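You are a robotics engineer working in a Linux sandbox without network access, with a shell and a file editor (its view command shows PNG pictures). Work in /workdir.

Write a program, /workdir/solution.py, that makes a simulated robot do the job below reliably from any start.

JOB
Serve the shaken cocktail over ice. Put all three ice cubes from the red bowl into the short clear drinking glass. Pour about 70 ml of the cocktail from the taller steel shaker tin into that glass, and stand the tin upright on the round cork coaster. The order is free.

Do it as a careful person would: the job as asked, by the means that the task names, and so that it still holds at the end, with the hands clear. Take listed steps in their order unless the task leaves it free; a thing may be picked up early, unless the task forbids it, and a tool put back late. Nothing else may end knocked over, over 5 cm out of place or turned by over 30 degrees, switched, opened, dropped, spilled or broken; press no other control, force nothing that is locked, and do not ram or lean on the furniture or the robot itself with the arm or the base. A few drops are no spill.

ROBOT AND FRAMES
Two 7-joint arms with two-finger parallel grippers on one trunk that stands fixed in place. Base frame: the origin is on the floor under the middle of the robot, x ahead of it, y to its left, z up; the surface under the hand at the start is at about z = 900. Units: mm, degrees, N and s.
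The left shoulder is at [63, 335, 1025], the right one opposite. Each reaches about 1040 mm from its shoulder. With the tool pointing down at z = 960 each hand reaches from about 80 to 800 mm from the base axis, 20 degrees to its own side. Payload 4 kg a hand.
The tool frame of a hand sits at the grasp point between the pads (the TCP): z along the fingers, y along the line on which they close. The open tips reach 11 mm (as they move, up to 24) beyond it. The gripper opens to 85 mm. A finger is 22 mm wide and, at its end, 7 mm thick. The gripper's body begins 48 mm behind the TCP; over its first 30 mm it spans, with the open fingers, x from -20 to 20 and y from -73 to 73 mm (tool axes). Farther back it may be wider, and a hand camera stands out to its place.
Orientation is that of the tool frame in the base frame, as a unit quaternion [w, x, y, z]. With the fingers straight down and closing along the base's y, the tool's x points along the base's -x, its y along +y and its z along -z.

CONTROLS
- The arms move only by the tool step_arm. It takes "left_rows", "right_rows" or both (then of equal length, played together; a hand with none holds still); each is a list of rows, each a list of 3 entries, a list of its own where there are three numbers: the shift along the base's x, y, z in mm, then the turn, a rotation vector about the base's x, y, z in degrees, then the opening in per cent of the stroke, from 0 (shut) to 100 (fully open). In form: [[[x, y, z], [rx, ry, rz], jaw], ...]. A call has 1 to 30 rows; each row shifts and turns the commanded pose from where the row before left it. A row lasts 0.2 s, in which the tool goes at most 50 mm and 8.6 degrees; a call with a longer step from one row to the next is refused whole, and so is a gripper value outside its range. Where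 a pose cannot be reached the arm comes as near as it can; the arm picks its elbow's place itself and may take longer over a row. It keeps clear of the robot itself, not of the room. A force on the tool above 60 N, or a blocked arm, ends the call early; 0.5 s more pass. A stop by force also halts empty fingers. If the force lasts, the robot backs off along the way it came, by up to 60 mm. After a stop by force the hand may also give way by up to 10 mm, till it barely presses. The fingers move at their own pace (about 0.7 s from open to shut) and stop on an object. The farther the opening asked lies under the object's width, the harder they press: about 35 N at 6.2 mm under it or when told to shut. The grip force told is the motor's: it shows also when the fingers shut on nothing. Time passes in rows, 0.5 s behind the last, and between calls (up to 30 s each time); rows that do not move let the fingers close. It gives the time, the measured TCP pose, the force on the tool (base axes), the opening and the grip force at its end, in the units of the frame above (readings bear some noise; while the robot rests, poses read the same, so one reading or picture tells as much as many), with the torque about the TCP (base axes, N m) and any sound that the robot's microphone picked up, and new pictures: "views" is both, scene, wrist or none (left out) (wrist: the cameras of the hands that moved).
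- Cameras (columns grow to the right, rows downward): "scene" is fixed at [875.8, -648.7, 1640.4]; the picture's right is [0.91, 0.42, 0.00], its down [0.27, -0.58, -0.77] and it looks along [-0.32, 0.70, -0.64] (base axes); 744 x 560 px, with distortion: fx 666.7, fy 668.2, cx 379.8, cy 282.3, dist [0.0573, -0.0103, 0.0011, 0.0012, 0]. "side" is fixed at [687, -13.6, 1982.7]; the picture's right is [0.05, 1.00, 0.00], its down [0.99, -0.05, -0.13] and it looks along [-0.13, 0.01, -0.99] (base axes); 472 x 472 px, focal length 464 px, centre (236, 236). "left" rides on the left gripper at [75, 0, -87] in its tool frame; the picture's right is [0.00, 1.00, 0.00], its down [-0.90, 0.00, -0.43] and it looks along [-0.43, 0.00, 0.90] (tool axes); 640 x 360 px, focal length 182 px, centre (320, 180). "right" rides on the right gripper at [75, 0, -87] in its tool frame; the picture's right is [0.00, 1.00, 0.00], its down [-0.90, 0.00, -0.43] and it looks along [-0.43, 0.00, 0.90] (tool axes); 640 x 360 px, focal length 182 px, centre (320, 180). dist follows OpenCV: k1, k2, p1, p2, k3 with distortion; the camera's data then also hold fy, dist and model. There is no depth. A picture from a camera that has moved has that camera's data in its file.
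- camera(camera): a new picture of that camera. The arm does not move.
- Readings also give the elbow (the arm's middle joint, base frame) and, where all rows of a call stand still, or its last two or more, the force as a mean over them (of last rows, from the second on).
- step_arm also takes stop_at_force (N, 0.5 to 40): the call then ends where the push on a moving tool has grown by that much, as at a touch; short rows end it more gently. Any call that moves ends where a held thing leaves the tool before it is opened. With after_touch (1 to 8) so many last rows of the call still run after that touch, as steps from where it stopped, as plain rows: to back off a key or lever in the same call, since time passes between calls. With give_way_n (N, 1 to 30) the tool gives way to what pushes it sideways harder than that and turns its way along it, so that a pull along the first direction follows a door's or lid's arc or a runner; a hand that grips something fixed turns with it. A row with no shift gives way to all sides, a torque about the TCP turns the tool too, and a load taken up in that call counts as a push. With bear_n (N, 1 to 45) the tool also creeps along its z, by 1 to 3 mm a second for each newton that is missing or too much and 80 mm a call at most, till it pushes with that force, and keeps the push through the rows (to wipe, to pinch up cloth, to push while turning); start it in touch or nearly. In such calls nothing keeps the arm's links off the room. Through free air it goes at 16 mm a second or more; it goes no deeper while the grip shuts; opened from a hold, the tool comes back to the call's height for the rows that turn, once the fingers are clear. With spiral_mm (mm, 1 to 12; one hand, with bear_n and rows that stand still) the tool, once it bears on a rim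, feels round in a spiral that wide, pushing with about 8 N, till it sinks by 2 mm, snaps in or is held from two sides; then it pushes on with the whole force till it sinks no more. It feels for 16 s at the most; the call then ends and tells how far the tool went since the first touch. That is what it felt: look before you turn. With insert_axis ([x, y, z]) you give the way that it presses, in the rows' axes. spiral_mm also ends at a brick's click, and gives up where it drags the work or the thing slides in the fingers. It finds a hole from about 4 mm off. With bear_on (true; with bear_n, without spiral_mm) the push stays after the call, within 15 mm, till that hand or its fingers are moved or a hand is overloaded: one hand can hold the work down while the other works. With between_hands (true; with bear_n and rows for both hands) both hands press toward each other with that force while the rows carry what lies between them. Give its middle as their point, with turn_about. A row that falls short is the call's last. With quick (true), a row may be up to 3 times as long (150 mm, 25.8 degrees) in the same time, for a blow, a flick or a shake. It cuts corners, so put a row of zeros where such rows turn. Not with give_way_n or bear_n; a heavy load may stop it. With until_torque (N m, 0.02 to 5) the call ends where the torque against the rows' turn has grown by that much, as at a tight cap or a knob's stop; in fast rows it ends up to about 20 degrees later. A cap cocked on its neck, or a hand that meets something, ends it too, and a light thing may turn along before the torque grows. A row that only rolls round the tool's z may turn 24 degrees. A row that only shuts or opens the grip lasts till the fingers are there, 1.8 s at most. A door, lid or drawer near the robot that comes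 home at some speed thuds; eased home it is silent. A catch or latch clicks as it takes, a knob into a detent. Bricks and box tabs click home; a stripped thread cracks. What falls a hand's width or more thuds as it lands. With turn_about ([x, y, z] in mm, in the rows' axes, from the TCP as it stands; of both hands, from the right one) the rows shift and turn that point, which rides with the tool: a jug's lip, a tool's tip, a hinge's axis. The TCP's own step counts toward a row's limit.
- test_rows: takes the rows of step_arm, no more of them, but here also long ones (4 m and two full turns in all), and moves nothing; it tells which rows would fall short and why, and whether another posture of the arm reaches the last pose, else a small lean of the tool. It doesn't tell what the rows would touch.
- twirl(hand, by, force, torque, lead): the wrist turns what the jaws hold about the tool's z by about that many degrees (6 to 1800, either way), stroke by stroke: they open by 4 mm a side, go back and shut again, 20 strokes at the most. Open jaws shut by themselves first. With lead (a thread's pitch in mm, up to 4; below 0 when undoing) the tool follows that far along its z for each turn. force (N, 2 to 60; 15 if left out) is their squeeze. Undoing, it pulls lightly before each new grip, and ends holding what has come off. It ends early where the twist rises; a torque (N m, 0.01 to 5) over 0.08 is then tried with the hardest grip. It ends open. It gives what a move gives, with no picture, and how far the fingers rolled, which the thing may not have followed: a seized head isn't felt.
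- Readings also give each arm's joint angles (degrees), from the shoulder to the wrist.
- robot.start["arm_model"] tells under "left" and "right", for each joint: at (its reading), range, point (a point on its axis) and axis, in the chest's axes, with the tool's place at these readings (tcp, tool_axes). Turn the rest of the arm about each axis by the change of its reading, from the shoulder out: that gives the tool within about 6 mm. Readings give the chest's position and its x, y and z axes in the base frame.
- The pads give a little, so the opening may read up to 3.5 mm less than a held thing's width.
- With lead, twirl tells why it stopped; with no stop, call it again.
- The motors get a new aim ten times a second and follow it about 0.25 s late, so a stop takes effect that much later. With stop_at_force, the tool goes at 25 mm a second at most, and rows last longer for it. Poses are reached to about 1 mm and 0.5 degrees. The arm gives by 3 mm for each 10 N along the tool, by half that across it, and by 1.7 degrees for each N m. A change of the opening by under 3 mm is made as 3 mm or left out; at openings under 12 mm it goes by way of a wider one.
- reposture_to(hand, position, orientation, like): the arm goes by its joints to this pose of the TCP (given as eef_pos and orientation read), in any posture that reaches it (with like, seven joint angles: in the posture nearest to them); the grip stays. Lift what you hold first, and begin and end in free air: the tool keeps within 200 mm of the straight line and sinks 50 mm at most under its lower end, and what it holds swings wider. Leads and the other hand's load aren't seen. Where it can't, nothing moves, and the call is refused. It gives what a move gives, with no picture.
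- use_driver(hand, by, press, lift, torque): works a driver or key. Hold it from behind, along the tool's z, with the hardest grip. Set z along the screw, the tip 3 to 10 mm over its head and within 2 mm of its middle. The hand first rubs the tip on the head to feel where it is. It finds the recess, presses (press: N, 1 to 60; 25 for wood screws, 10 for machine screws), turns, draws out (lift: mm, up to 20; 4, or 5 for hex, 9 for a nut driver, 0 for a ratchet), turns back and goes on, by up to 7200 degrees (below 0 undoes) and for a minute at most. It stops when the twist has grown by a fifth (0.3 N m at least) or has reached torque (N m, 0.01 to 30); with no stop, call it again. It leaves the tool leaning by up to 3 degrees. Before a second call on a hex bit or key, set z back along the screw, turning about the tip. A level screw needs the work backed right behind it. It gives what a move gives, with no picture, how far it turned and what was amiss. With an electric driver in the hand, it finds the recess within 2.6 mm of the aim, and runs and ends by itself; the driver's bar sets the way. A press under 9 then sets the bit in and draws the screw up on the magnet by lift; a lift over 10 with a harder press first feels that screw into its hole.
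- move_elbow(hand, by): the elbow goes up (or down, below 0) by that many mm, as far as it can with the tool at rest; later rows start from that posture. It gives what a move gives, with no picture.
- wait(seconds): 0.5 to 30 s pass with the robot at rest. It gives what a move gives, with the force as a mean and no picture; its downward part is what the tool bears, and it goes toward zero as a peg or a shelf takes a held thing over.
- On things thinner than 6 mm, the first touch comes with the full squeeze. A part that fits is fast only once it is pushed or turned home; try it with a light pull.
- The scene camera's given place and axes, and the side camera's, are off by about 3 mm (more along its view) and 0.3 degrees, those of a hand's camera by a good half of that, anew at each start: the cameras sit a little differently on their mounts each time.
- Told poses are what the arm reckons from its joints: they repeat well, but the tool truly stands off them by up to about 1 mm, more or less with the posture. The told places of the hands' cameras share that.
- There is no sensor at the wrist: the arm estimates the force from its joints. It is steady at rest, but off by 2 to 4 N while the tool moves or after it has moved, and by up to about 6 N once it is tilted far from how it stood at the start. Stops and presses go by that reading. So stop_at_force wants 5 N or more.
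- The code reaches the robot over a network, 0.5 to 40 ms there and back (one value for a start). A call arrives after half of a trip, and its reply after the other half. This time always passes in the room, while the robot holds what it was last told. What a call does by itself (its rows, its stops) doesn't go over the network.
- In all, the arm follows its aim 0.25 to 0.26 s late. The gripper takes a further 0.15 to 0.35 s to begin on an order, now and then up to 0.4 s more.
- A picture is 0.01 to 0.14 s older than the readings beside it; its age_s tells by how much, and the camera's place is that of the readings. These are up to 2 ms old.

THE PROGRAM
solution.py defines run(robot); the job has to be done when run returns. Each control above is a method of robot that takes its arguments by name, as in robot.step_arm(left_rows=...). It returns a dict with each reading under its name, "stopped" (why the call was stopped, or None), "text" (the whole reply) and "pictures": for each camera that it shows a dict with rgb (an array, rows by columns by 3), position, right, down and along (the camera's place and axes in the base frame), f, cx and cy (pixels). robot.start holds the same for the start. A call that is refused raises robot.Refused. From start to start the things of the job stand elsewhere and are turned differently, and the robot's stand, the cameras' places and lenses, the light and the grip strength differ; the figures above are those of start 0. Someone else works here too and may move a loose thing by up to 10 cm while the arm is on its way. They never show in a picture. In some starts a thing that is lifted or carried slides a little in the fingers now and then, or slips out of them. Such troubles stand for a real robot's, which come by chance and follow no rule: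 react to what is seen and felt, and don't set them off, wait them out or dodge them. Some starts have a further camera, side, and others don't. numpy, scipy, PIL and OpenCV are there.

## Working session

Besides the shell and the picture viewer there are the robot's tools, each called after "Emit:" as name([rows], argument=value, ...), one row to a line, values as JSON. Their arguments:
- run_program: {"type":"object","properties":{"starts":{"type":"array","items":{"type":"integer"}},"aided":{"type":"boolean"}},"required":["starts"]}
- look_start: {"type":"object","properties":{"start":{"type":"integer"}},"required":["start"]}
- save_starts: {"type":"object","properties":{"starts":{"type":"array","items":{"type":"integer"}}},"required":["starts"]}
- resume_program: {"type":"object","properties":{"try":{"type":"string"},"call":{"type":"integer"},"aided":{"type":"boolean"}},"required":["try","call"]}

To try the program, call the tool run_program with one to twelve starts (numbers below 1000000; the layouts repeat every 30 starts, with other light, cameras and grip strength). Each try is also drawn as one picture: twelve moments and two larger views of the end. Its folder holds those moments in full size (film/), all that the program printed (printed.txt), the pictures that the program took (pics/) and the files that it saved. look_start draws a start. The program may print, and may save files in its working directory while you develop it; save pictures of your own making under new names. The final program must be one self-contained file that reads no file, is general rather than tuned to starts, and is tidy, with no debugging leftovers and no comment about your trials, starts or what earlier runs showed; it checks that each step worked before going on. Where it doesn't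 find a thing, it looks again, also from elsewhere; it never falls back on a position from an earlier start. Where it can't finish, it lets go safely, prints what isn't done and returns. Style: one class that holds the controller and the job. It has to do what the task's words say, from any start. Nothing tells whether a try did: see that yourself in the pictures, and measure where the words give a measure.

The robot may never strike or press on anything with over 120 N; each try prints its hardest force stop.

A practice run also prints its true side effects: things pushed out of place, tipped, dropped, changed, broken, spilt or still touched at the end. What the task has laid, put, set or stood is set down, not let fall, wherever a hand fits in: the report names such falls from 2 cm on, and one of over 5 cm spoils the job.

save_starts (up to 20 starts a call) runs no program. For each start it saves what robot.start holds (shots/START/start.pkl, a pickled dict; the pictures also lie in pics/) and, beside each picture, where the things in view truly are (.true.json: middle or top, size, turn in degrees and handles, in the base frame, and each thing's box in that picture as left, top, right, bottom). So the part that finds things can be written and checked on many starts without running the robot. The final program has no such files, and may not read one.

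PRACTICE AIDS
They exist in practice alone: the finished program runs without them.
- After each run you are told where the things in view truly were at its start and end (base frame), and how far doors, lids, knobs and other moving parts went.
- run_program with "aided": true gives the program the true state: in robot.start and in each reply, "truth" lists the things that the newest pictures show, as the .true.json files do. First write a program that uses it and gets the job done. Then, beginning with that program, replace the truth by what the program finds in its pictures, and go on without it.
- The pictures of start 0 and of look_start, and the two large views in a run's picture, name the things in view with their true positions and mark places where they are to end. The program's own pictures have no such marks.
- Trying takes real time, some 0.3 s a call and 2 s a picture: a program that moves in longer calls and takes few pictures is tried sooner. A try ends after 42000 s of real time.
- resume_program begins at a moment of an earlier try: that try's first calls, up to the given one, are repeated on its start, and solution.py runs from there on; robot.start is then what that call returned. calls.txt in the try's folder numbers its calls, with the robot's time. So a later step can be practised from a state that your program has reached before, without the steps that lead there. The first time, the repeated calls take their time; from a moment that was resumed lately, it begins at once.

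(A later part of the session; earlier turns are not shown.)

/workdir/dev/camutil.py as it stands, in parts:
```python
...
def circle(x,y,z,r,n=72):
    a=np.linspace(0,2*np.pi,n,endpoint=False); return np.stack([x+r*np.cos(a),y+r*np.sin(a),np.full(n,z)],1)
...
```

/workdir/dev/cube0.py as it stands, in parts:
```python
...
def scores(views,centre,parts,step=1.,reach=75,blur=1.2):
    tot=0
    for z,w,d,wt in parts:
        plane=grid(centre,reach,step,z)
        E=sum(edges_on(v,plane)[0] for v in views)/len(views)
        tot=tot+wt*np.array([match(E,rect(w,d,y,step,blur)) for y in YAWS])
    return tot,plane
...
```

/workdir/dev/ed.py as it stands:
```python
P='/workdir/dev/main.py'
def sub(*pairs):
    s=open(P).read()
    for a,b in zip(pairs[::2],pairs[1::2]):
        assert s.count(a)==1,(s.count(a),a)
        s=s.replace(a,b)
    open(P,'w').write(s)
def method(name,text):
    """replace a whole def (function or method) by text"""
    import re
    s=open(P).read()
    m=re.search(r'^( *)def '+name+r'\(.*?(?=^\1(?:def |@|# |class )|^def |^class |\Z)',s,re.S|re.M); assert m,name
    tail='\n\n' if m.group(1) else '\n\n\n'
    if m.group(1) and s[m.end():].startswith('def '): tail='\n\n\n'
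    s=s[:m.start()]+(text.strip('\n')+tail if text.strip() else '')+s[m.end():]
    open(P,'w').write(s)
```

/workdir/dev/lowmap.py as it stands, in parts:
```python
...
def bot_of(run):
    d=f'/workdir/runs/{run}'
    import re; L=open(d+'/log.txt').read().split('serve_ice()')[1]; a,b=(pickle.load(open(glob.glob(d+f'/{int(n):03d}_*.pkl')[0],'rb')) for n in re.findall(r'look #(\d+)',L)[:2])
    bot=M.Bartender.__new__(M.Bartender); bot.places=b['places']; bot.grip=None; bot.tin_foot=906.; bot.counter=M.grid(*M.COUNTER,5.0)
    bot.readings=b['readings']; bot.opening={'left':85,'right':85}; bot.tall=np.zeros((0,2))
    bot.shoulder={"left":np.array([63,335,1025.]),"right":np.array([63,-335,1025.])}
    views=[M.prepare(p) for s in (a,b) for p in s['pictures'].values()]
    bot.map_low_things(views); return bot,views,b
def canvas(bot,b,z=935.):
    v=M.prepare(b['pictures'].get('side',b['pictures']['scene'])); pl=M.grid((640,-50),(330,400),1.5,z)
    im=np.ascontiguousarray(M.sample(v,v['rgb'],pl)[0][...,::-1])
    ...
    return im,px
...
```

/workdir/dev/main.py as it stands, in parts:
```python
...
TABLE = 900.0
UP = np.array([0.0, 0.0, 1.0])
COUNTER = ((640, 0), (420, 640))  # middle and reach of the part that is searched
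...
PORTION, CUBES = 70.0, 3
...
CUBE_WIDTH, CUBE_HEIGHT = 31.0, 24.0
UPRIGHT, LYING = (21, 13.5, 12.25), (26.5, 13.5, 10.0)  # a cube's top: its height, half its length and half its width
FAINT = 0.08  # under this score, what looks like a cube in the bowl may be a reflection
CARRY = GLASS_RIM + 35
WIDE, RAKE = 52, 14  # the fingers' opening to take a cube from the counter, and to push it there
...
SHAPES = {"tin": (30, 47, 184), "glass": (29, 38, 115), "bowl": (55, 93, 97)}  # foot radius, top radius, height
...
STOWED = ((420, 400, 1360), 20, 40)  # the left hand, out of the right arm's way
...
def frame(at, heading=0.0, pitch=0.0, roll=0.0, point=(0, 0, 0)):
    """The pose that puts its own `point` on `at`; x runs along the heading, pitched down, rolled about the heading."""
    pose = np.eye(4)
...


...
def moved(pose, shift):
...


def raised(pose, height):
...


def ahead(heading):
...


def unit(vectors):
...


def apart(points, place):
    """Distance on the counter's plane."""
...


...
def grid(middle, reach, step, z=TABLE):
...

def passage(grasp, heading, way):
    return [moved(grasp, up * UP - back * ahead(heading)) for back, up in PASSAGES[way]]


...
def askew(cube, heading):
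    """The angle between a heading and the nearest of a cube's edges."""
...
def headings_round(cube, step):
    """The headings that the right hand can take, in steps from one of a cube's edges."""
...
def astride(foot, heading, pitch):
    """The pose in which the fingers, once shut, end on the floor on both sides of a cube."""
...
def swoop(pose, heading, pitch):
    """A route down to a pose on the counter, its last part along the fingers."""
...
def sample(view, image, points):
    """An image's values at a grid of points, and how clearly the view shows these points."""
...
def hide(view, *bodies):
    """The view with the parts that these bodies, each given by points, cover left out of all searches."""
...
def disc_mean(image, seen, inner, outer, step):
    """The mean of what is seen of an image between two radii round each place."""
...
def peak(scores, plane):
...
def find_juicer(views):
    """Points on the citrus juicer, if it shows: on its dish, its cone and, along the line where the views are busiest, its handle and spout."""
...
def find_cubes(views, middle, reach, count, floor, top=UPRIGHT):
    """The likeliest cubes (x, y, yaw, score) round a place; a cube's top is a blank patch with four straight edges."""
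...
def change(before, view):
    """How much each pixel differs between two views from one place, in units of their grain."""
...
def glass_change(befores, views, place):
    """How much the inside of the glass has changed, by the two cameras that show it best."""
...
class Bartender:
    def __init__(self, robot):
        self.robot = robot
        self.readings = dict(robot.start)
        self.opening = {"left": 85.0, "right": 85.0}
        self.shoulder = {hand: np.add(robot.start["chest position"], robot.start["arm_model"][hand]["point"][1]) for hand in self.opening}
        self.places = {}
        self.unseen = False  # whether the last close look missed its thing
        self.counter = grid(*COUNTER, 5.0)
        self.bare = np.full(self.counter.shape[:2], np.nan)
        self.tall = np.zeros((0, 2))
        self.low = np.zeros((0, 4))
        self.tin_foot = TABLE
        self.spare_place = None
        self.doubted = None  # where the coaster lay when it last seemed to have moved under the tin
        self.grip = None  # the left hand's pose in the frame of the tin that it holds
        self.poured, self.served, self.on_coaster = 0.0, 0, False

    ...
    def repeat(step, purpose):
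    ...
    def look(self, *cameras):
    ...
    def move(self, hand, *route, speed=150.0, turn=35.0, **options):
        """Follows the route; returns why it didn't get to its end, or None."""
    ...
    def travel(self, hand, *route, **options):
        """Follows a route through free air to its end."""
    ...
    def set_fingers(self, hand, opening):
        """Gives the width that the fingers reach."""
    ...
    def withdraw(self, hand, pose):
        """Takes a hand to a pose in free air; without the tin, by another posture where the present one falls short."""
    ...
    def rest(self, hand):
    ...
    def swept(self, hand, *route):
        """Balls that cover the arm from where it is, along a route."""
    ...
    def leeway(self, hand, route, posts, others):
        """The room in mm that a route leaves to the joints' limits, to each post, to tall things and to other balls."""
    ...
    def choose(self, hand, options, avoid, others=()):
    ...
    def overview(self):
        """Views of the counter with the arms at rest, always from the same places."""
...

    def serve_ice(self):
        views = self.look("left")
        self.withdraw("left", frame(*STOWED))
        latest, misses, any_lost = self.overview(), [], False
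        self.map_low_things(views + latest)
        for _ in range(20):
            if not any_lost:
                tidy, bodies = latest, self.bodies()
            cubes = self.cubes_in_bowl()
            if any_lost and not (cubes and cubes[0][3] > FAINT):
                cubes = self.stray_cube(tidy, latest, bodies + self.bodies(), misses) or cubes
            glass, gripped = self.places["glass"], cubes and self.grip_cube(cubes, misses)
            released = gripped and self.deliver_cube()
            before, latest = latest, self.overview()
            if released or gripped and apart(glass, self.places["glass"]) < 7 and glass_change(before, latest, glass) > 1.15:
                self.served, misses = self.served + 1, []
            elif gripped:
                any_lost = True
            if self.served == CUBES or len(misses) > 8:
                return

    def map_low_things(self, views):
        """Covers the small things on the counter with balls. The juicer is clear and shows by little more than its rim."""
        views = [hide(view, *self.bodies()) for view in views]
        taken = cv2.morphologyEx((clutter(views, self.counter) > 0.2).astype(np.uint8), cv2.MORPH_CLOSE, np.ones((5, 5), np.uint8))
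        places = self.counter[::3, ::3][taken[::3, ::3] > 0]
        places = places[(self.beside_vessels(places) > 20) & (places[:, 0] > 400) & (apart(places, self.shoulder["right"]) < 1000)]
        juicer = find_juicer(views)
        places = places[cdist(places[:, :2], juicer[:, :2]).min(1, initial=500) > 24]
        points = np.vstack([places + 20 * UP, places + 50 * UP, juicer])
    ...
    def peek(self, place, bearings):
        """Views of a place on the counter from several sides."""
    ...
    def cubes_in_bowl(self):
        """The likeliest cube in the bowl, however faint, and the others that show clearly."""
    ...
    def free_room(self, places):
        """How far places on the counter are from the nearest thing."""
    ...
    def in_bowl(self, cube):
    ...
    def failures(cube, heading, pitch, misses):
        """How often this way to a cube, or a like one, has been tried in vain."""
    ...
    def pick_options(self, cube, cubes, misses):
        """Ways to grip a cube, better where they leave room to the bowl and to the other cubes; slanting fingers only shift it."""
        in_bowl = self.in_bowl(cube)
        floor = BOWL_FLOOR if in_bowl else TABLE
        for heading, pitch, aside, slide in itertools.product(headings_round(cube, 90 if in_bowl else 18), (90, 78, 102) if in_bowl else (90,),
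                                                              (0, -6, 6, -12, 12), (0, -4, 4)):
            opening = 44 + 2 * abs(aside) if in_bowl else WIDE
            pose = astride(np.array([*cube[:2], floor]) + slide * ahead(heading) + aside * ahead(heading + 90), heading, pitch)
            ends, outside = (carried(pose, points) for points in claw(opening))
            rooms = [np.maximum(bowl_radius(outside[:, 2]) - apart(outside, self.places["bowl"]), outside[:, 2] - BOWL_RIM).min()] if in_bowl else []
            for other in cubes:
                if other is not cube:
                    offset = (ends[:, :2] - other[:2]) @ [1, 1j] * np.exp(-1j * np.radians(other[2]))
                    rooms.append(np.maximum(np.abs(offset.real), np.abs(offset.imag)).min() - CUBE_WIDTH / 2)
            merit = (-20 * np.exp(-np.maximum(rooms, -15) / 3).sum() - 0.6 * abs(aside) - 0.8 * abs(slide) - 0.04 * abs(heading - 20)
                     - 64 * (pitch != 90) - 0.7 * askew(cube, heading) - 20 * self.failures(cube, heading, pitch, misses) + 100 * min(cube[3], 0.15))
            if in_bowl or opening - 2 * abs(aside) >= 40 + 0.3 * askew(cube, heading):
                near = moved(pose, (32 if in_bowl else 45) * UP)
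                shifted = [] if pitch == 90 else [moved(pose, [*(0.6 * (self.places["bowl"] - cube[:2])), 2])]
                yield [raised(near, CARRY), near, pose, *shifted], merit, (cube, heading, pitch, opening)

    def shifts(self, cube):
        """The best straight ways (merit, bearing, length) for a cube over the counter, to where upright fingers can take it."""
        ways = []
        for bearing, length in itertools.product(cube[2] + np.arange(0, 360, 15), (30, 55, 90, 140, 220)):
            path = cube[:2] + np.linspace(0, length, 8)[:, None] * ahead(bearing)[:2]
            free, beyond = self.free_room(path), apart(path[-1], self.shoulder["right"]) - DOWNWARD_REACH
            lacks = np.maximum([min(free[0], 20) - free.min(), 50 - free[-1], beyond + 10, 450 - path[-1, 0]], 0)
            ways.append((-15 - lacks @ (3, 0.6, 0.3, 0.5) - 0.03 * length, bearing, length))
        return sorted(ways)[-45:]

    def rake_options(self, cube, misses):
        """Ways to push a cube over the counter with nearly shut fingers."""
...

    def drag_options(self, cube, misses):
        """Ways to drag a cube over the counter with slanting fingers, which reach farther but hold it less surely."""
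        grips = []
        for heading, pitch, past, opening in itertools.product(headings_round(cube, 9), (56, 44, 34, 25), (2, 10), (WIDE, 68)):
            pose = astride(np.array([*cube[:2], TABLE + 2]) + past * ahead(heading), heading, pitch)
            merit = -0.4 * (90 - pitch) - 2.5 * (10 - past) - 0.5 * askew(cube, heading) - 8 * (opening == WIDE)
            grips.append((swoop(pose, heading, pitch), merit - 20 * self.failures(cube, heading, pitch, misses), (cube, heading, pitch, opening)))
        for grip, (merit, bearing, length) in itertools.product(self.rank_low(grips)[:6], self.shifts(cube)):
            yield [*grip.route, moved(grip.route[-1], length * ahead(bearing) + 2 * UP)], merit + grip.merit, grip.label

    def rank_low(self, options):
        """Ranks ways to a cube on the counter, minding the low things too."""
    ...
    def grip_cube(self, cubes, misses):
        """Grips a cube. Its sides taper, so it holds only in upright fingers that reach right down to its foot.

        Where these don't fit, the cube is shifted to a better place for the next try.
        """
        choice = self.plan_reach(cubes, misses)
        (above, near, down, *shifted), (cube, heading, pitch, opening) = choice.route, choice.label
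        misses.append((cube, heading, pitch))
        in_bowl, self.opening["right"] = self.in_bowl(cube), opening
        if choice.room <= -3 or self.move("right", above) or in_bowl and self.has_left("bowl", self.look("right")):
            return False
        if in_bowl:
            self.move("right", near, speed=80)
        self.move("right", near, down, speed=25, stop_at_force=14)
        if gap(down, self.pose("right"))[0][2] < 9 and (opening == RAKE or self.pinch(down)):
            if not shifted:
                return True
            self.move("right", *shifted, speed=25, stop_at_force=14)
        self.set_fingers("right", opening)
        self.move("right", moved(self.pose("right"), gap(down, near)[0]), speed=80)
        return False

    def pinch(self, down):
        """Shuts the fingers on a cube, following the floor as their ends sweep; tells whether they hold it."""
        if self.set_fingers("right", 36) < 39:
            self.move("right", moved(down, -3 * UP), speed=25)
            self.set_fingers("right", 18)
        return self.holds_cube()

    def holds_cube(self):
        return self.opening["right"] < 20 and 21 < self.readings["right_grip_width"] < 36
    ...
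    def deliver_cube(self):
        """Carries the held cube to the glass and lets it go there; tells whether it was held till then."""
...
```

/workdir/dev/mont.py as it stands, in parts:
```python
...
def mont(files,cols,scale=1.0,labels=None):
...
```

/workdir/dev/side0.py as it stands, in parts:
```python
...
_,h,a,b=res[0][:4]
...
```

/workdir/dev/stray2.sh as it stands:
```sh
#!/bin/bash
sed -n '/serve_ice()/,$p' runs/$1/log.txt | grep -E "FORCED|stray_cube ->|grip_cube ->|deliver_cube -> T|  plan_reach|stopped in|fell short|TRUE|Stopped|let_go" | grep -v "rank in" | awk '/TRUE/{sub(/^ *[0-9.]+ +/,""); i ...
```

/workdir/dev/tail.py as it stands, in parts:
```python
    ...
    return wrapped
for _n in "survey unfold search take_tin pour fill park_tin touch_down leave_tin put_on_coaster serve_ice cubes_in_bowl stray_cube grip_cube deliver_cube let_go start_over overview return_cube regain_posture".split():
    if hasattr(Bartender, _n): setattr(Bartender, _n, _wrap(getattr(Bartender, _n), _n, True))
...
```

```bash
cd /workdir; cat > dev/plan44.py <<'E'
import sys,time,re,pickle,glob; sys.path.insert(0,'/workdir/dev')
import lowmap, main as M; from main import *; from mont import mont
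np.set_printoptions(suppress=True,precision=2)
def kinds(bot,c):
    out=[]
    for name,o in (('pick',bot.pick_options(c,[c],[])),('rake',bot.rake_options(c,[])),('drag',bot.drag_options(c,[]))):
        r=bot.rank_low(list(o))
        if not r: continue
        ch=r[0]; bot.opening['right']=ch.label[3]
        posts=[(*bot.places[n], SHAPES[n][1], TABLE + SHAPES[n][2]) for n in SHAPES]
        print('  ',name,f'score {ch.score:.0f} merit {ch.merit:.0f}',[round(float(x)) for x in ch.label[1:]],'shift',(ch.route[-1][:2,3]-ch.route[2][:2,3]).round(),'rooms',bot.leeway('right',ch.route,posts,bot.low).round()[[0,2,3,4,6]])
ims=[]
for run,cs in (('044_start49',[(889,-131,37.5),(799,-147,135),(677,-103,12)]),('044_start58',[(846,-62,119)]),('044_start116',[(619,-58,112.5),(640,-61,105)])):
    bot,views,b=lowmap.bot_of(run); im,px=lowmap.canvas(bot,b,915.)
    for c in cs:
        print(run,c); kinds(bot,np.array([*c,.15])); cv2.circle(im,px(c),9,(0,0,255),2)
    ims.append(np.ascontiguousarray(im[::-1,::-1]))
cv2.imwrite('/workdir/view/a.png',mont(ims,3,0.9))
E
python dev/plan44.py; grep -B22 -m1 "stray_cube -> " runs/044_start58/log.txt | grep -E "peak|look|find_cubes|stray" | cut -c1-130;  grep -A12 -m1 "plan_reach.*619" runs/044_start116/log.txt | grep -E "set_fingers|move" | cut -c1-200
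```

```text
044_start49 (889, -131, 37.5)
   pick score -1893662 merit 5 [-52, 90, 52] shift [0. 0.] rooms [-156.  295.  132.   92.   81.]
   rake score -69 merit -55 [52, 40, 14] shift [ -91. -119.] rooms [ 23. 303. 126.  25.  50.]
   drag score -71 merit -63 [38, 56, 68] shift [ -84. -203.] rooms [ 26. 296. 140.  41.  44.]
044_start49 (799, -147, 135)
   pick score -6932 merit 6 [-45, 90, 52] shift [0. 0.] rooms [-71. 297. 153.  21.  55.]
   rake score -69 merit -52 [60, 56, 14] shift [-20. -35.] rooms [ 45. 290. 145.  14.  35.]
   drag score -95 merit -67 [54, 56, 68] shift [  8. -29.] rooms [ 78. 309. 178.   4.  30.]
044_start49 (677, -103, 12)
   pick score -161 merit -15 [66, 90, 52] shift [0. 0.] rooms [ 15. 207. 146. -18.   4.]
   rake score -187 merit -78 [-48, 40, 14] shift [ 27. -30.] rooms [ 96. 176. 179.  -1. -14.]
   drag score -270 merit -72 [-60, 56, 52] shift [-147.  163.] rooms [ 44. 160. 164. -19. -16.]
044_start58 (846, -62, 119)
   pick score -514124 merit 5 [-61, 90, 52] shift [0. 0.] rooms [-136.  187.   62.   91.   41.]
   rake score -64 merit -48 [29, 56, 14] shift [-87. -48.] rooms [ 26. 186.  58.  39.  20.]
   drag score -72 merit -58 [29, 56, 68] shift [ -61. -211.] rooms [ 61. 180.  68.  43.  14.]
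044_start116 (619, -58, 112.5)
   pick score -48 merit -12 [58, 90, 52] shift [0. 0.] rooms [ 49. 263.  86.   8.   9.]
   rake score -73 merit -36 [52, 90, 14] shift [ 32. -24.] rooms [ 84. 262.  65.   3.  14.]
   drag score -121 merit -38 [-68, 56, 68] shift [-175.  134.] rooms [ 27. 266.  43.  22. -11.]
044_start116 (640, -61, 105)
   pick score -71 merit -15 [51, 90, 52] shift [0. 0.] rooms [ 36. 254. 105.   3.   3.]
   rake score -108 merit -52 [45, 90, 14] shift [ 28. -28.] rooms [ 64. 249.  77.   2.   1.]
   drag score -141 merit -44 [-57, 56, 68] shift [-191.  110.] rooms [ 55. 264.  51.   9. -14.]
 330.0   look #67 ('right',)
 333.3   look #68 ('right',)
 333.3      peak in sight [0.76,[579.0, -198.0]]
 333.3   find_cubes([view,view,view],[579.0, -198.0],46,1,904.00) -> [[582.0, -203.0, 45.0, 0.03]]
 333.3  stray_cube([view,view,view,view],[view,view,view,view],[arr(48, 3),arr(48, 3),arr(48, 3),arr(48, 3),arr(48, 3),arr(48, 3)]
 333.3     peak in stray_cube [4.74,[844.0, -63.0]]
 338.1   look #69 ('right',)
 338.1   find_cubes([view],[844.0, -63.0],28,1,900.00,[21,13.50,12.25]) -> [[843.0, -36.0, 7.5, 0.17]]
 338.1   find_cubes([view],[844.0, -63.0],28,1,900.00,[26.50,13.50,10.00]) -> [[843.0, -67.0, 127.5, 0.16]]
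 338.1  stray_cube -> [[843.0, -36.0, 7.5, 0.17]]
 300.2   move(right,<619,-58,1050.0 h58 p90.0 r0.0>) -> None at <619,-58,1049.6 h58 p89.9 r-0.2> F[1.1, -0.7, 0.9] w52.4 j[22, 48, -11, 33, 8, 99, 29] 
 305.9   move(right,<619,-58,968.0 h58 p90.0 r0.0>,<619,-58,923.0 h58 p90.0 r0.0>,speed=25,stop_at_force=14) -> None at <619,-58,922.3 h59 p90.2 r0.3> F[-0.2, 0.0, 0.9] w52.4 j[21, 49, -11, 53, 8, 77,
 307.4   set_fingers(right,36) -> 38.90 at <619,-58,922.7 h59 p90.1 r0.2> F[-0.4, 0.5, 0.6] w38.9 j[21, 49, -11, 53, 8, 77, 28] 
 308.1   move(right,<619,-58,920.0 h58 p90.0 r0.0>,speed=25) -> None at <620,-58,922.6 h59 p89.9 r-0.1> F[-0.3, 0.3, 4.8] w38.9 j[21, 49, -11, 54, 8, 77, 28] 
 309.2   set_fingers(right,18) -> 38.90 at <619,-57,922.7 h59 p89.8 r-0.1> F[-0.3, 0.1, 4.6] w38.9 j[21, 49, -11, 54, 8, 77, 28] 
 311.2   set_fingers(right,52) -> 52.40 at <619,-57,922.8 h59 p89.9 r-0.1> F[-0.3, 0.4, 0.6] w52.4 j[21, 49, -11, 54, 8, 77, 28] 
 312.3   move(right,<619,-57,967.8 h59 p89.9 r-0.1>,speed=80) -> None at <618,-58,965.7 h59 p89.9 r-0.1> F[1.4, 0.5, -0.1] w52.4 j[21, 47, -11, 49, 8, 83, 28] 
 314.0   move(right,<581,-77,1130.0 h59 p89.9 r-0.1>) -> None at <581,-77,1130.0 h59 p89.8 r-0.1> F[0.9, 2.1, 0.6] w52.4 j[22, 42, -11, 28, 7, 108, 30] 
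 316.2   move(right,<450,-200,1220.0 h25 p45.0 r0.0>) -> None at <450,-200,1219.0 h25 p45.1 r0.4> F[0.5, -1.1, 2.7] w52.4 j[2, -16, -4, 104, -17, 49, 23] 
 317.8   set_fingers(right,85) -> 85.10 at <451,-200,1219.2 h25 p45.3 r0.3> F[0.2, -1.1, 2.6] w85.1 j[2, -16, -4, 104, -17, 49, 23] 
```

View /workdir/view/a.png

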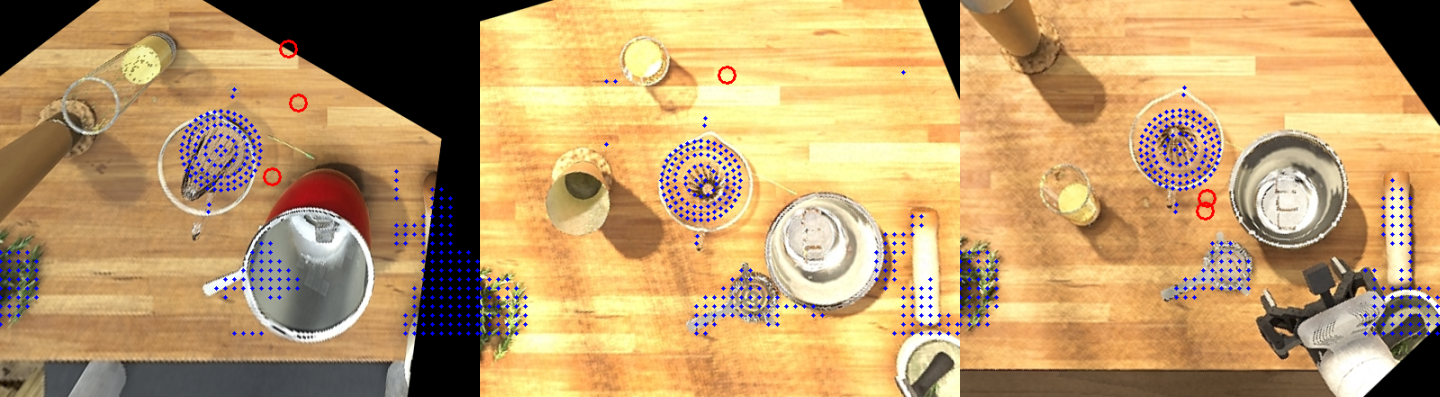

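```bash
cd /workdir; cp dev/main.py dev/main_044.py; python - <<'E'
import sys; sys.path.insert(0,'dev')
from ed import *
method('serve_ice','''
    def serve_ice(self):
        views = self.look("left")
        self.withdraw("left", frame(*STOWED))
        latest, misses, any_lost = self.overview(), [], False
        stirred = 0  # where the counter has changed while a cube got lost or was shifted
        self.map_low_things(views + latest)
        for _ in range(24):
            if not any_lost:
                tidy, bodies = latest, self.bodies()
            cubes = self.cubes_in_bowl()
            if any_lost and not (cubes and cubes[0][3] > CLEAR):
                cubes = self.stray_cube(np.minimum(stirred, novelty(tidy, latest, bodies + self.bodies())), latest, misses) or cubes
            stray = cubes and not self.in_bowl(cubes[0])
            if stray and self.make_room(cubes[0]):
                latest = self.overview()
            glass, gripped = self.places["glass"], cubes and self.grip_cube(cubes, misses)
            released = gripped and self.deliver_cube()
            before, latest = latest, self.overview()
            if released or gripped and apart(glass, self.places["glass"]) < 7 and glass_change(before, latest, glass) > 1.15:
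                self.served, misses = self.served + 1, []
            elif gripped or stray:
                any_lost, stirred = True, np.maximum(stirred, novelty(before, latest, self.bodies()))
            if self.served == CUBES or len(misses) > 10:
                break
        if self.bowl_home is not None:
            self.repeat(self.restore_bowl, "slide the bowl back")
            self.rest("right")
''')
method('stray_cube','''
    def stray_cube(self, scores, views, misses):
        """A cube that has come to lie on the counter where the scores are high, if there is one."""
        for miss, _, _ in misses:
            scores[apart(LANDING, miss) < 35] *= 0.95
        juicer = find_juicer([hide(view, *self.bodies()) for view in views])  # its clear parts look like ice
        for _ in range(5):
            score, place = peak(scores, LANDING)
            if score < 1.3:
                break
            scores[apart(LANDING, place) < 35] = 0
            lone = score > 3 and self.free_room(place) > 60  # so clear a change on bare counter is a cube, however it lies
            close = self.peek(place, (90, 180, -90, 0)) or views[:1]
            fits = [fit for top in (UPRIGHT, LYING) for fit in find_cubes(close, place, 28 if lone else 16, 2, TABLE, top)]
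            cube = max(fits, key=lambda fit: fit[3] - 0.002 * apart(fit, place))
            if (lone or cube[3] > np.interp(score, (1.3, 3), (0.16, 0.06))) and apart(juicer, cube).min(initial=500) > 13:
                return [cube]
        return []

    def make_room(self, cube):
        """Slides the bowl away from a cube that lies right beside it; tells whether it did."""
        bowl = self.places["bowl"]
        home = bowl if self.bowl_home is None else self.bowl_home
        goals = [home + 55 * ahead(bearing)[:2] for bearing in range(0, 360, 15)]
        goals = [(goal, apart(goal, cube) - 2 * max(95 - apart(self.low, goal).min(initial=500), 0))
                 for goal in goals if apart(goal, cube) > apart(bowl, cube) + 20]
        if apart(bowl, cube) > 160 or not goals:
            return False
        self.bowl_home = home
        self.slide_bowl(goals)
        return True

    def restore_bowl(self):
        self.cubes_in_bowl()
        if apart(self.places["bowl"], self.bowl_home) < 15:
            return True
        self.slide_bowl([(self.bowl_home, 0)])
        return False

    def slide_bowl(self, goals):
        """Slides the bowl to the best of the (place, merit) goals, by pushing its wall from inside."""
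        bowl, options, self.opening["right"] = self.places["bowl"], [], RAKE
        for (goal, merit), turn in itertools.product(goals, (-180, 0, 180)):
            way = unit(goal - bowl)
            heading = np.degrees(np.arctan2(way[1], way[0])) + turn
            down, end, back = (frame([*place, TABLE + 63], heading, 90) for place in (bowl, goal + 58 * way, goal + 25 * way))
            if -80 < heading < 135:
                options.append(([raised(down, CARRY), down, end, back, raised(back, CARRY)], merit, goal))
        choice = self.choose("right", options, ["glass", "tin"], self.swept("left"))
        self.travel("right", choice.route[0])
        self.move("right", *choice.route[1:3], speed=25, stop_at_force=14)
        self.travel("right", *choice.route[3:], speed=80)
        self.places["bowl"] = choice.label
''')
method('novelty','''
def novelty(befores, views, bodies):
    """How strongly several cameras agree that something of a cube's size has come to lie at each place, beside the bodies."""
    step, changes = LANDING[1, 0, 0] - LANDING[0, 0, 0], []
    for before, view in zip(befores, views):
        changed, seen = sample(hide(view, *bodies), change(before, view), LANDING)
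        blob = disc_mean(changed, seen, 0, 16, step) - disc_mean(changed, seen, 34, 50, step)
        changes.append(np.sqrt(np.maximum(blob, 0)))
    return np.sum(changes, 0) - 0.7 * np.max(changes, 0)
''')
method('drag_options','''
    def drag_options(self, cube, misses):
        """Ways to drag a cube over the counter, held askew or in slanting fingers, which reach farther but hold it less surely."""
        grips, manners = [], [(90, 0), *itertools.product((56, 44, 34, 25), (2, 10))]
        for heading, (pitch, past), opening in itertools.product(headings_round(cube, 9), manners, (WIDE, 68)):
            pose = astride(np.array([*cube[:2], TABLE + 2]) + past * ahead(heading), heading, pitch)
            merit = -0.4 * (90 - pitch) - 20 * (past == 2) - (0.1 if pitch == 90 else 0.5) * askew(cube, heading) - 8 * (opening == WIDE)
            grips.append((swoop(pose, heading, pitch), merit - 20 * self.failures(cube, heading, pitch, misses), (cube, heading, pitch, opening)))
        for grip, (merit, bearing, length) in itertools.product(self.rank_low(grips)[:6], self.shifts(cube)):
            yield [*grip.route, moved(grip.route[-1], length * ahead(bearing) + 2 * UP)], merit + grip.merit, grip.label
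''')
method('pinch','''
    def pinch(self, down):
        """Shuts the fingers on a cube, following the floor as their ends sweep; tells whether it is between them, even askew."""
        if self.set_fingers("right", 36) > 42:
            return False
        self.move("right", moved(down, -3 * UP), speed=25)
        return self.set_fingers("right", 18) > 21
''')
sub('''            if not shifted:
                return True
            self.move("right", *shifted, speed=25, stop_at_force=14)
''','''            if shifted:
                self.move("right", *shifted, speed=25, stop_at_force=14)
            elif self.holds_cube():
                return True
''',
'if in_bowl or opening - 2 * abs(aside) >= 40 + 0.3 * askew(cube, heading):','if in_bowl or askew(cube, heading) < 20 and opening - 2 * abs(aside) >= 40 + 0.3 * askew(cube, heading):',
'lacks @ (3, 0.6, 0.3, 0.5)','lacks @ (3, 1, 0.45, 0.5)',
'FAINT = 0.08  # under this score, what looks like a cube in the bowl may be a reflection','FAINT, CLEAR = 0.08, 0.14  # under these scores, what looks like a cube in the bowl is likely to be, or may be, a reflection',
'''        self.spare_place = None
''','''        self.spare_place = None
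        self.bowl_home = None  # where the bowl belongs, once it has been slid aside
''',
'''def passage(grasp''','''LANDING = grid(*COUNTER, 3.0, TABLE + CUBE_HEIGHT / 2)  # where a cube that has slipped is looked for


def passage(grasp''')
E
sed -i 's/stray_cube grip_cube deliver_cube/stray_cube make_room slide_bowl restore_bowl grip_cube deliver_cube/' dev/tail.py; sed -i 's/|  plan_reach|/|  plan_reach|slide_bowl\\(|restore_bowl ->|/' dev/stray2.sh
cat >> dev/plan44.py <<'E'
print('--- after making room')
for run,cs in (('044_start49',[(677,-103,12)]),('044_start116',[(619,-58,112.5),(640,-61,105),(658,-87,104)]),('044_start45',[(656,-250,172)])):
  for c in cs:
    bot,views,b=lowmap.bot_of(run); bot.bowl_home=None; c=np.array([*c,.15]); home=bot.places['bowl']
    bot.can_follow=lambda *a:True; bot.travel=bot.move=lambda *a,**k:None
    print(run,c,bot.make_room(c),bot.places['bowl']-home); kinds(bot,c)
E
python dev/plan44.py | sed -e 's/ \+/ /g'
```

```text
044_start49 (889, -131, 37.5)
 pick score -1893662 merit 5 [-52, 90, 52] shift [0. 0.] rooms [-156. 295. 132. 92. 81.]
 rake score -80 merit -48 [52, 40, 14] shift [-140. -182.] rooms [ 23. 303. 126. 14. 12.]
 drag score -85 merit -77 [38, 56, 68] shift [ -84. -203.] rooms [ 26. 296. 140. 41. 44.]
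044_start49 (799, -147, 135)
 pick score -6932 merit 6 [-45, 90, 52] shift [0. 0.] rooms [-71. 297. 153. 21. 55.]
 rake score -82 merit -66 [60, 56, 14] shift [-20. -35.] rooms [ 45. 290. 145. 14. 35.]
 drag score -111 merit -84 [54, 56, 68] shift [ 8. -29.] rooms [ 78. 309. 178. 4. 30.]
044_start49 (677, -103, 12)
 pick score -164 merit -3 [84, 90, 52] shift [0. 0.] rooms [ 15. 205. 161. -18. -3.]
 rake score -207 merit -98 [-48, 40, 14] shift [ 27. -30.] rooms [ 96. 176. 179. -1. -14.]
 drag score -164 merit -34 [57, 90, 68] shift [-75. 49.] rooms [ 38. 187. 145. -20. 9.]
044_start58 (846, -62, 119)
 pick score -514124 merit 5 [-61, 90, 52] shift [0. 0.] rooms [-136. 187. 62. 91. 41.]
 rake score -70 merit -47 [59, 40, 14] shift [-118. -197.] rooms [ 36. 202. 44. 10. 29.]
 drag score -84 merit -69 [29, 56, 68] shift [ -61. -211.] rooms [ 61. 180. 68. 43. 14.]
044_start116 (619, -58, 112.5)
 pick score -61 merit -2 [130, 90, 52] shift [0. 0.] rooms [ 49. 292. 96. 7. -3.]
 rake score -84 merit -47 [52, 90, 14] shift [ 32. -24.] rooms [ 84. 262. 65. 3. 14.]
 drag score -69 merit -28 [58, 90, 68] shift [-175. 134.] rooms [ 71. 263. 30. 8. 7.]
044_start116 (640, -61, 105)
 pick score -92 merit 5 [105, 90, 52] shift [0. 0.] rooms [ 39. 293. 82. 0. -11.]
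 rake score -121 merit -29 [60, 90, 14] shift [-199. 115.] rooms [ 34. 245. 36. -3. -8.]
 drag score -80 merit -25 [51, 90, 68] shift [-191. 110.] rooms [ 54. 250. 38. 6. -1.]
--- after making room
044_start49 [ 677. -103. 12. 0.15] True [-53.13 -14.24]
 pick score -58 merit -3 [84, 90, 52] shift [0. 0.] rooms [ 19. 213. 166. 13. 4.]
 rake score -74 merit -38 [42, 90, 14] shift [ 43. -48.] rooms [ 47. 206. 148. 10. 7.]
 drag score -63 merit -29 [57, 90, 68] shift [ 25. -49.] rooms [ 38. 215. 145. 10. 9.]
044_start116 [619. -58. 112.5 0.15] True [ 0. -55.]
 pick score -13 merit 12 [22, 90, 52] shift [0. 0.] rooms [ 52. 273. 109. 35. 7.]
 rake score -49 merit -28 [38, 90, 14] shift [-61. 79.] rooms [ 68. 262. 53. 20. 13.]
 drag score -46 merit -27 [50, 90, 68] shift [-175. 134.] rooms [ 71. 262. 31. 53. 12.]
044_start116 [640. -61. 105. 0.15] True [ 0. -55.]
 pick score -26 merit 15 [15, 90, 52] shift [0. 0.] rooms [ 33. 265. 106. 34. -0.]
 rake score -76 merit -33 [60, 90, 14] shift [-199. 115.] rooms [ 38. 251. 42. 30. -2.]
 drag score -53 merit -26 [42, 90, 68] shift [-78. 45.] rooms [ 54. 251. 53. 50. 3.]
044_start116 [658. -87. 104. 0.15] True [-14.24 -53.13]
 pick score -34 merit -1 [32, 90, 52] shift [0. 0.] rooms [ 31. 269. 141. 26. 7.]
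 rake score -65 merit -39 [29, 90, 14] shift [ 19. -35.] rooms [ 56. 256. 113. 23. 7.]
 drag score -48 merit -20 [50, 90, 68] shift [-22. -21.] rooms [ 49. 259. 136. 13. 11.]
044_start45 [ 656. -250. 172. 0.15] True [-55. 0.]
 pick score 6 merit 14 [-8, 90, 52] shift [0. 0.] rooms [ 69. 267. 326. 39. 27.]
 rake score -21 merit -16 [-8, 90, 14] shift [ -6. -40.] rooms [ 80. 236. 299. 40. 34.]
 drag score -23 merit -16 [82, 90, 68] shift [30. -4.] rooms [ 79. 237. 283. 24. 56.]
```

```bash
cd /workdir; ls; ls dev; cat dev/build.sh; cat dev/drops.py; cat dev/stray2.sh
```

```text
dev
pics
runs
shots
solution.py
start0
view
__pycache__
aided1.py
aided2.py
aided3.py
base.py
brief.py
build.sh
calib.py
calib2.py
camutil.py
case.py
ck.py
ck2.py
close0.py
crop.py
cube0.py
cube1.py
cube2.py
data.py
diff0.py
drops.py
dump.py
e1.py
e2.py
e3.py
e4.py
ed.py
ends.py
find0.py
hand0.py
hull0.py
ice.sh
job1.py
job2.py
joints.py
juice.py
juice2.py
juice3.py
kin.py
landings.py
layouts.py
level1.py
lowmap.py
main.py
main_030.py
main_034.py
main_039.py
main_040.py
main_041.py
main_044.py
maps0.py
mont.py
open1.py
pick0.py
plan0.py
plan44.py
plan949.py
pours.py
rake0.py
rake1.py
replay949.py
resume_ice.py
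ring0.py
ring1.py
see1.py
seq.py
shifts.py
show.sh
side0.py
stray.sh
stray2.sh
strayset.py
summ.py
t3.py
t4.py
t5.py
t6.py
t7.py
t8.py
tail.py
test1.py
test2.py
v1.py
verify.py
why1.py
why2.py
#!/bin/bash
cd /workdir; cat dev/main.py dev/tail.py $@ > solution.py; python -c "import ast;ast.parse(open('solution.py').read())"


_carry = Bartender.carry
_DROPPED = set()
def _dropping_carry(self, *route):
    if len(route) == 3 and apart(self.pose("right")[:, 3], self.places["glass"]) > 200 and self.served not in _DROPPED:
        _DROPPED.add(self.served)
        rng = np.random.default_rng(int(self.places["glass"][0]) + self.served)
        poses = between([self.pose("right"), *route], 22, 6)
        k = int(len(poses) * ((0.15, 0.45, 0.65)[self.served] + 0.2 * rng.random())); k = min(k, 25)
        rows = self.rows("right", poses[:k + 6])[-30:] if k + 6 <= 30 else self.rows("right", poses[:30])
        for row in rows[k:]: row[2] = 55
        self.note(self.robot.step_arm(right_rows=rows))
        _say(f"FORCED DROP at {_short(self.pose('right'))}")
        self.set_fingers("right", 18)
        return False
    return _carry(self, *route)
Bartender.carry = _dropping_carry
_look2 = Bartender.look
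def _truth_look(self, *cameras):
    views = _look2(self, *cameras)
    if "scene" in cameras:
        found = {}
        for c in cameras:
            if c in self.robot.start["pictures"] and c in ("scene", "right"):
                T = self.robot.camera(camera=c).get("truth") or []
                for t in (T.get("things", T) if isinstance(T, dict) else T):
                    if t["name"] == "ice cube": found[tuple(t["centre"])] = (t["yaw"], t.get("tilt"))
        _say(f"TRUE {found}")
    return views
Bartender.look = _truth_look
#!/bin/bash
sed -n '/serve_ice()/,$p' runs/$1/log.txt | grep -E "FORCED|stray_cube ->|grip_cube ->|deliver_cube -> T|  plan_reach|slide_bowl\(|restore_bowl ->|stopped in|fell short|TRUE|Stopped|let_go" | grep -v "rank in" | awk '/TRUE/{sub(/^ *[0-9.]+ +/,""); if($0==last) next; last=$0} {print}' | sed -e 's/ \+/ /g' -e 's/\.0\b//g' -e 's/plan_reach(.*) -> Choice/plan/' -e 's/move(right.*stopped in row.* at </STOP </' -e 's/ F\[.*//' -e 's/ cpu.*//' -e 's/grip_cube -> /g /' -e 's/stray_cube -> /stray /' -e 's/FORCED DROP at/DROP/' | cut -c1-150 | sed 's/^ [0-9.]* //' | tr '\n' '|' | sed 's/|TRUE/\nTRUE/g'; echo
```

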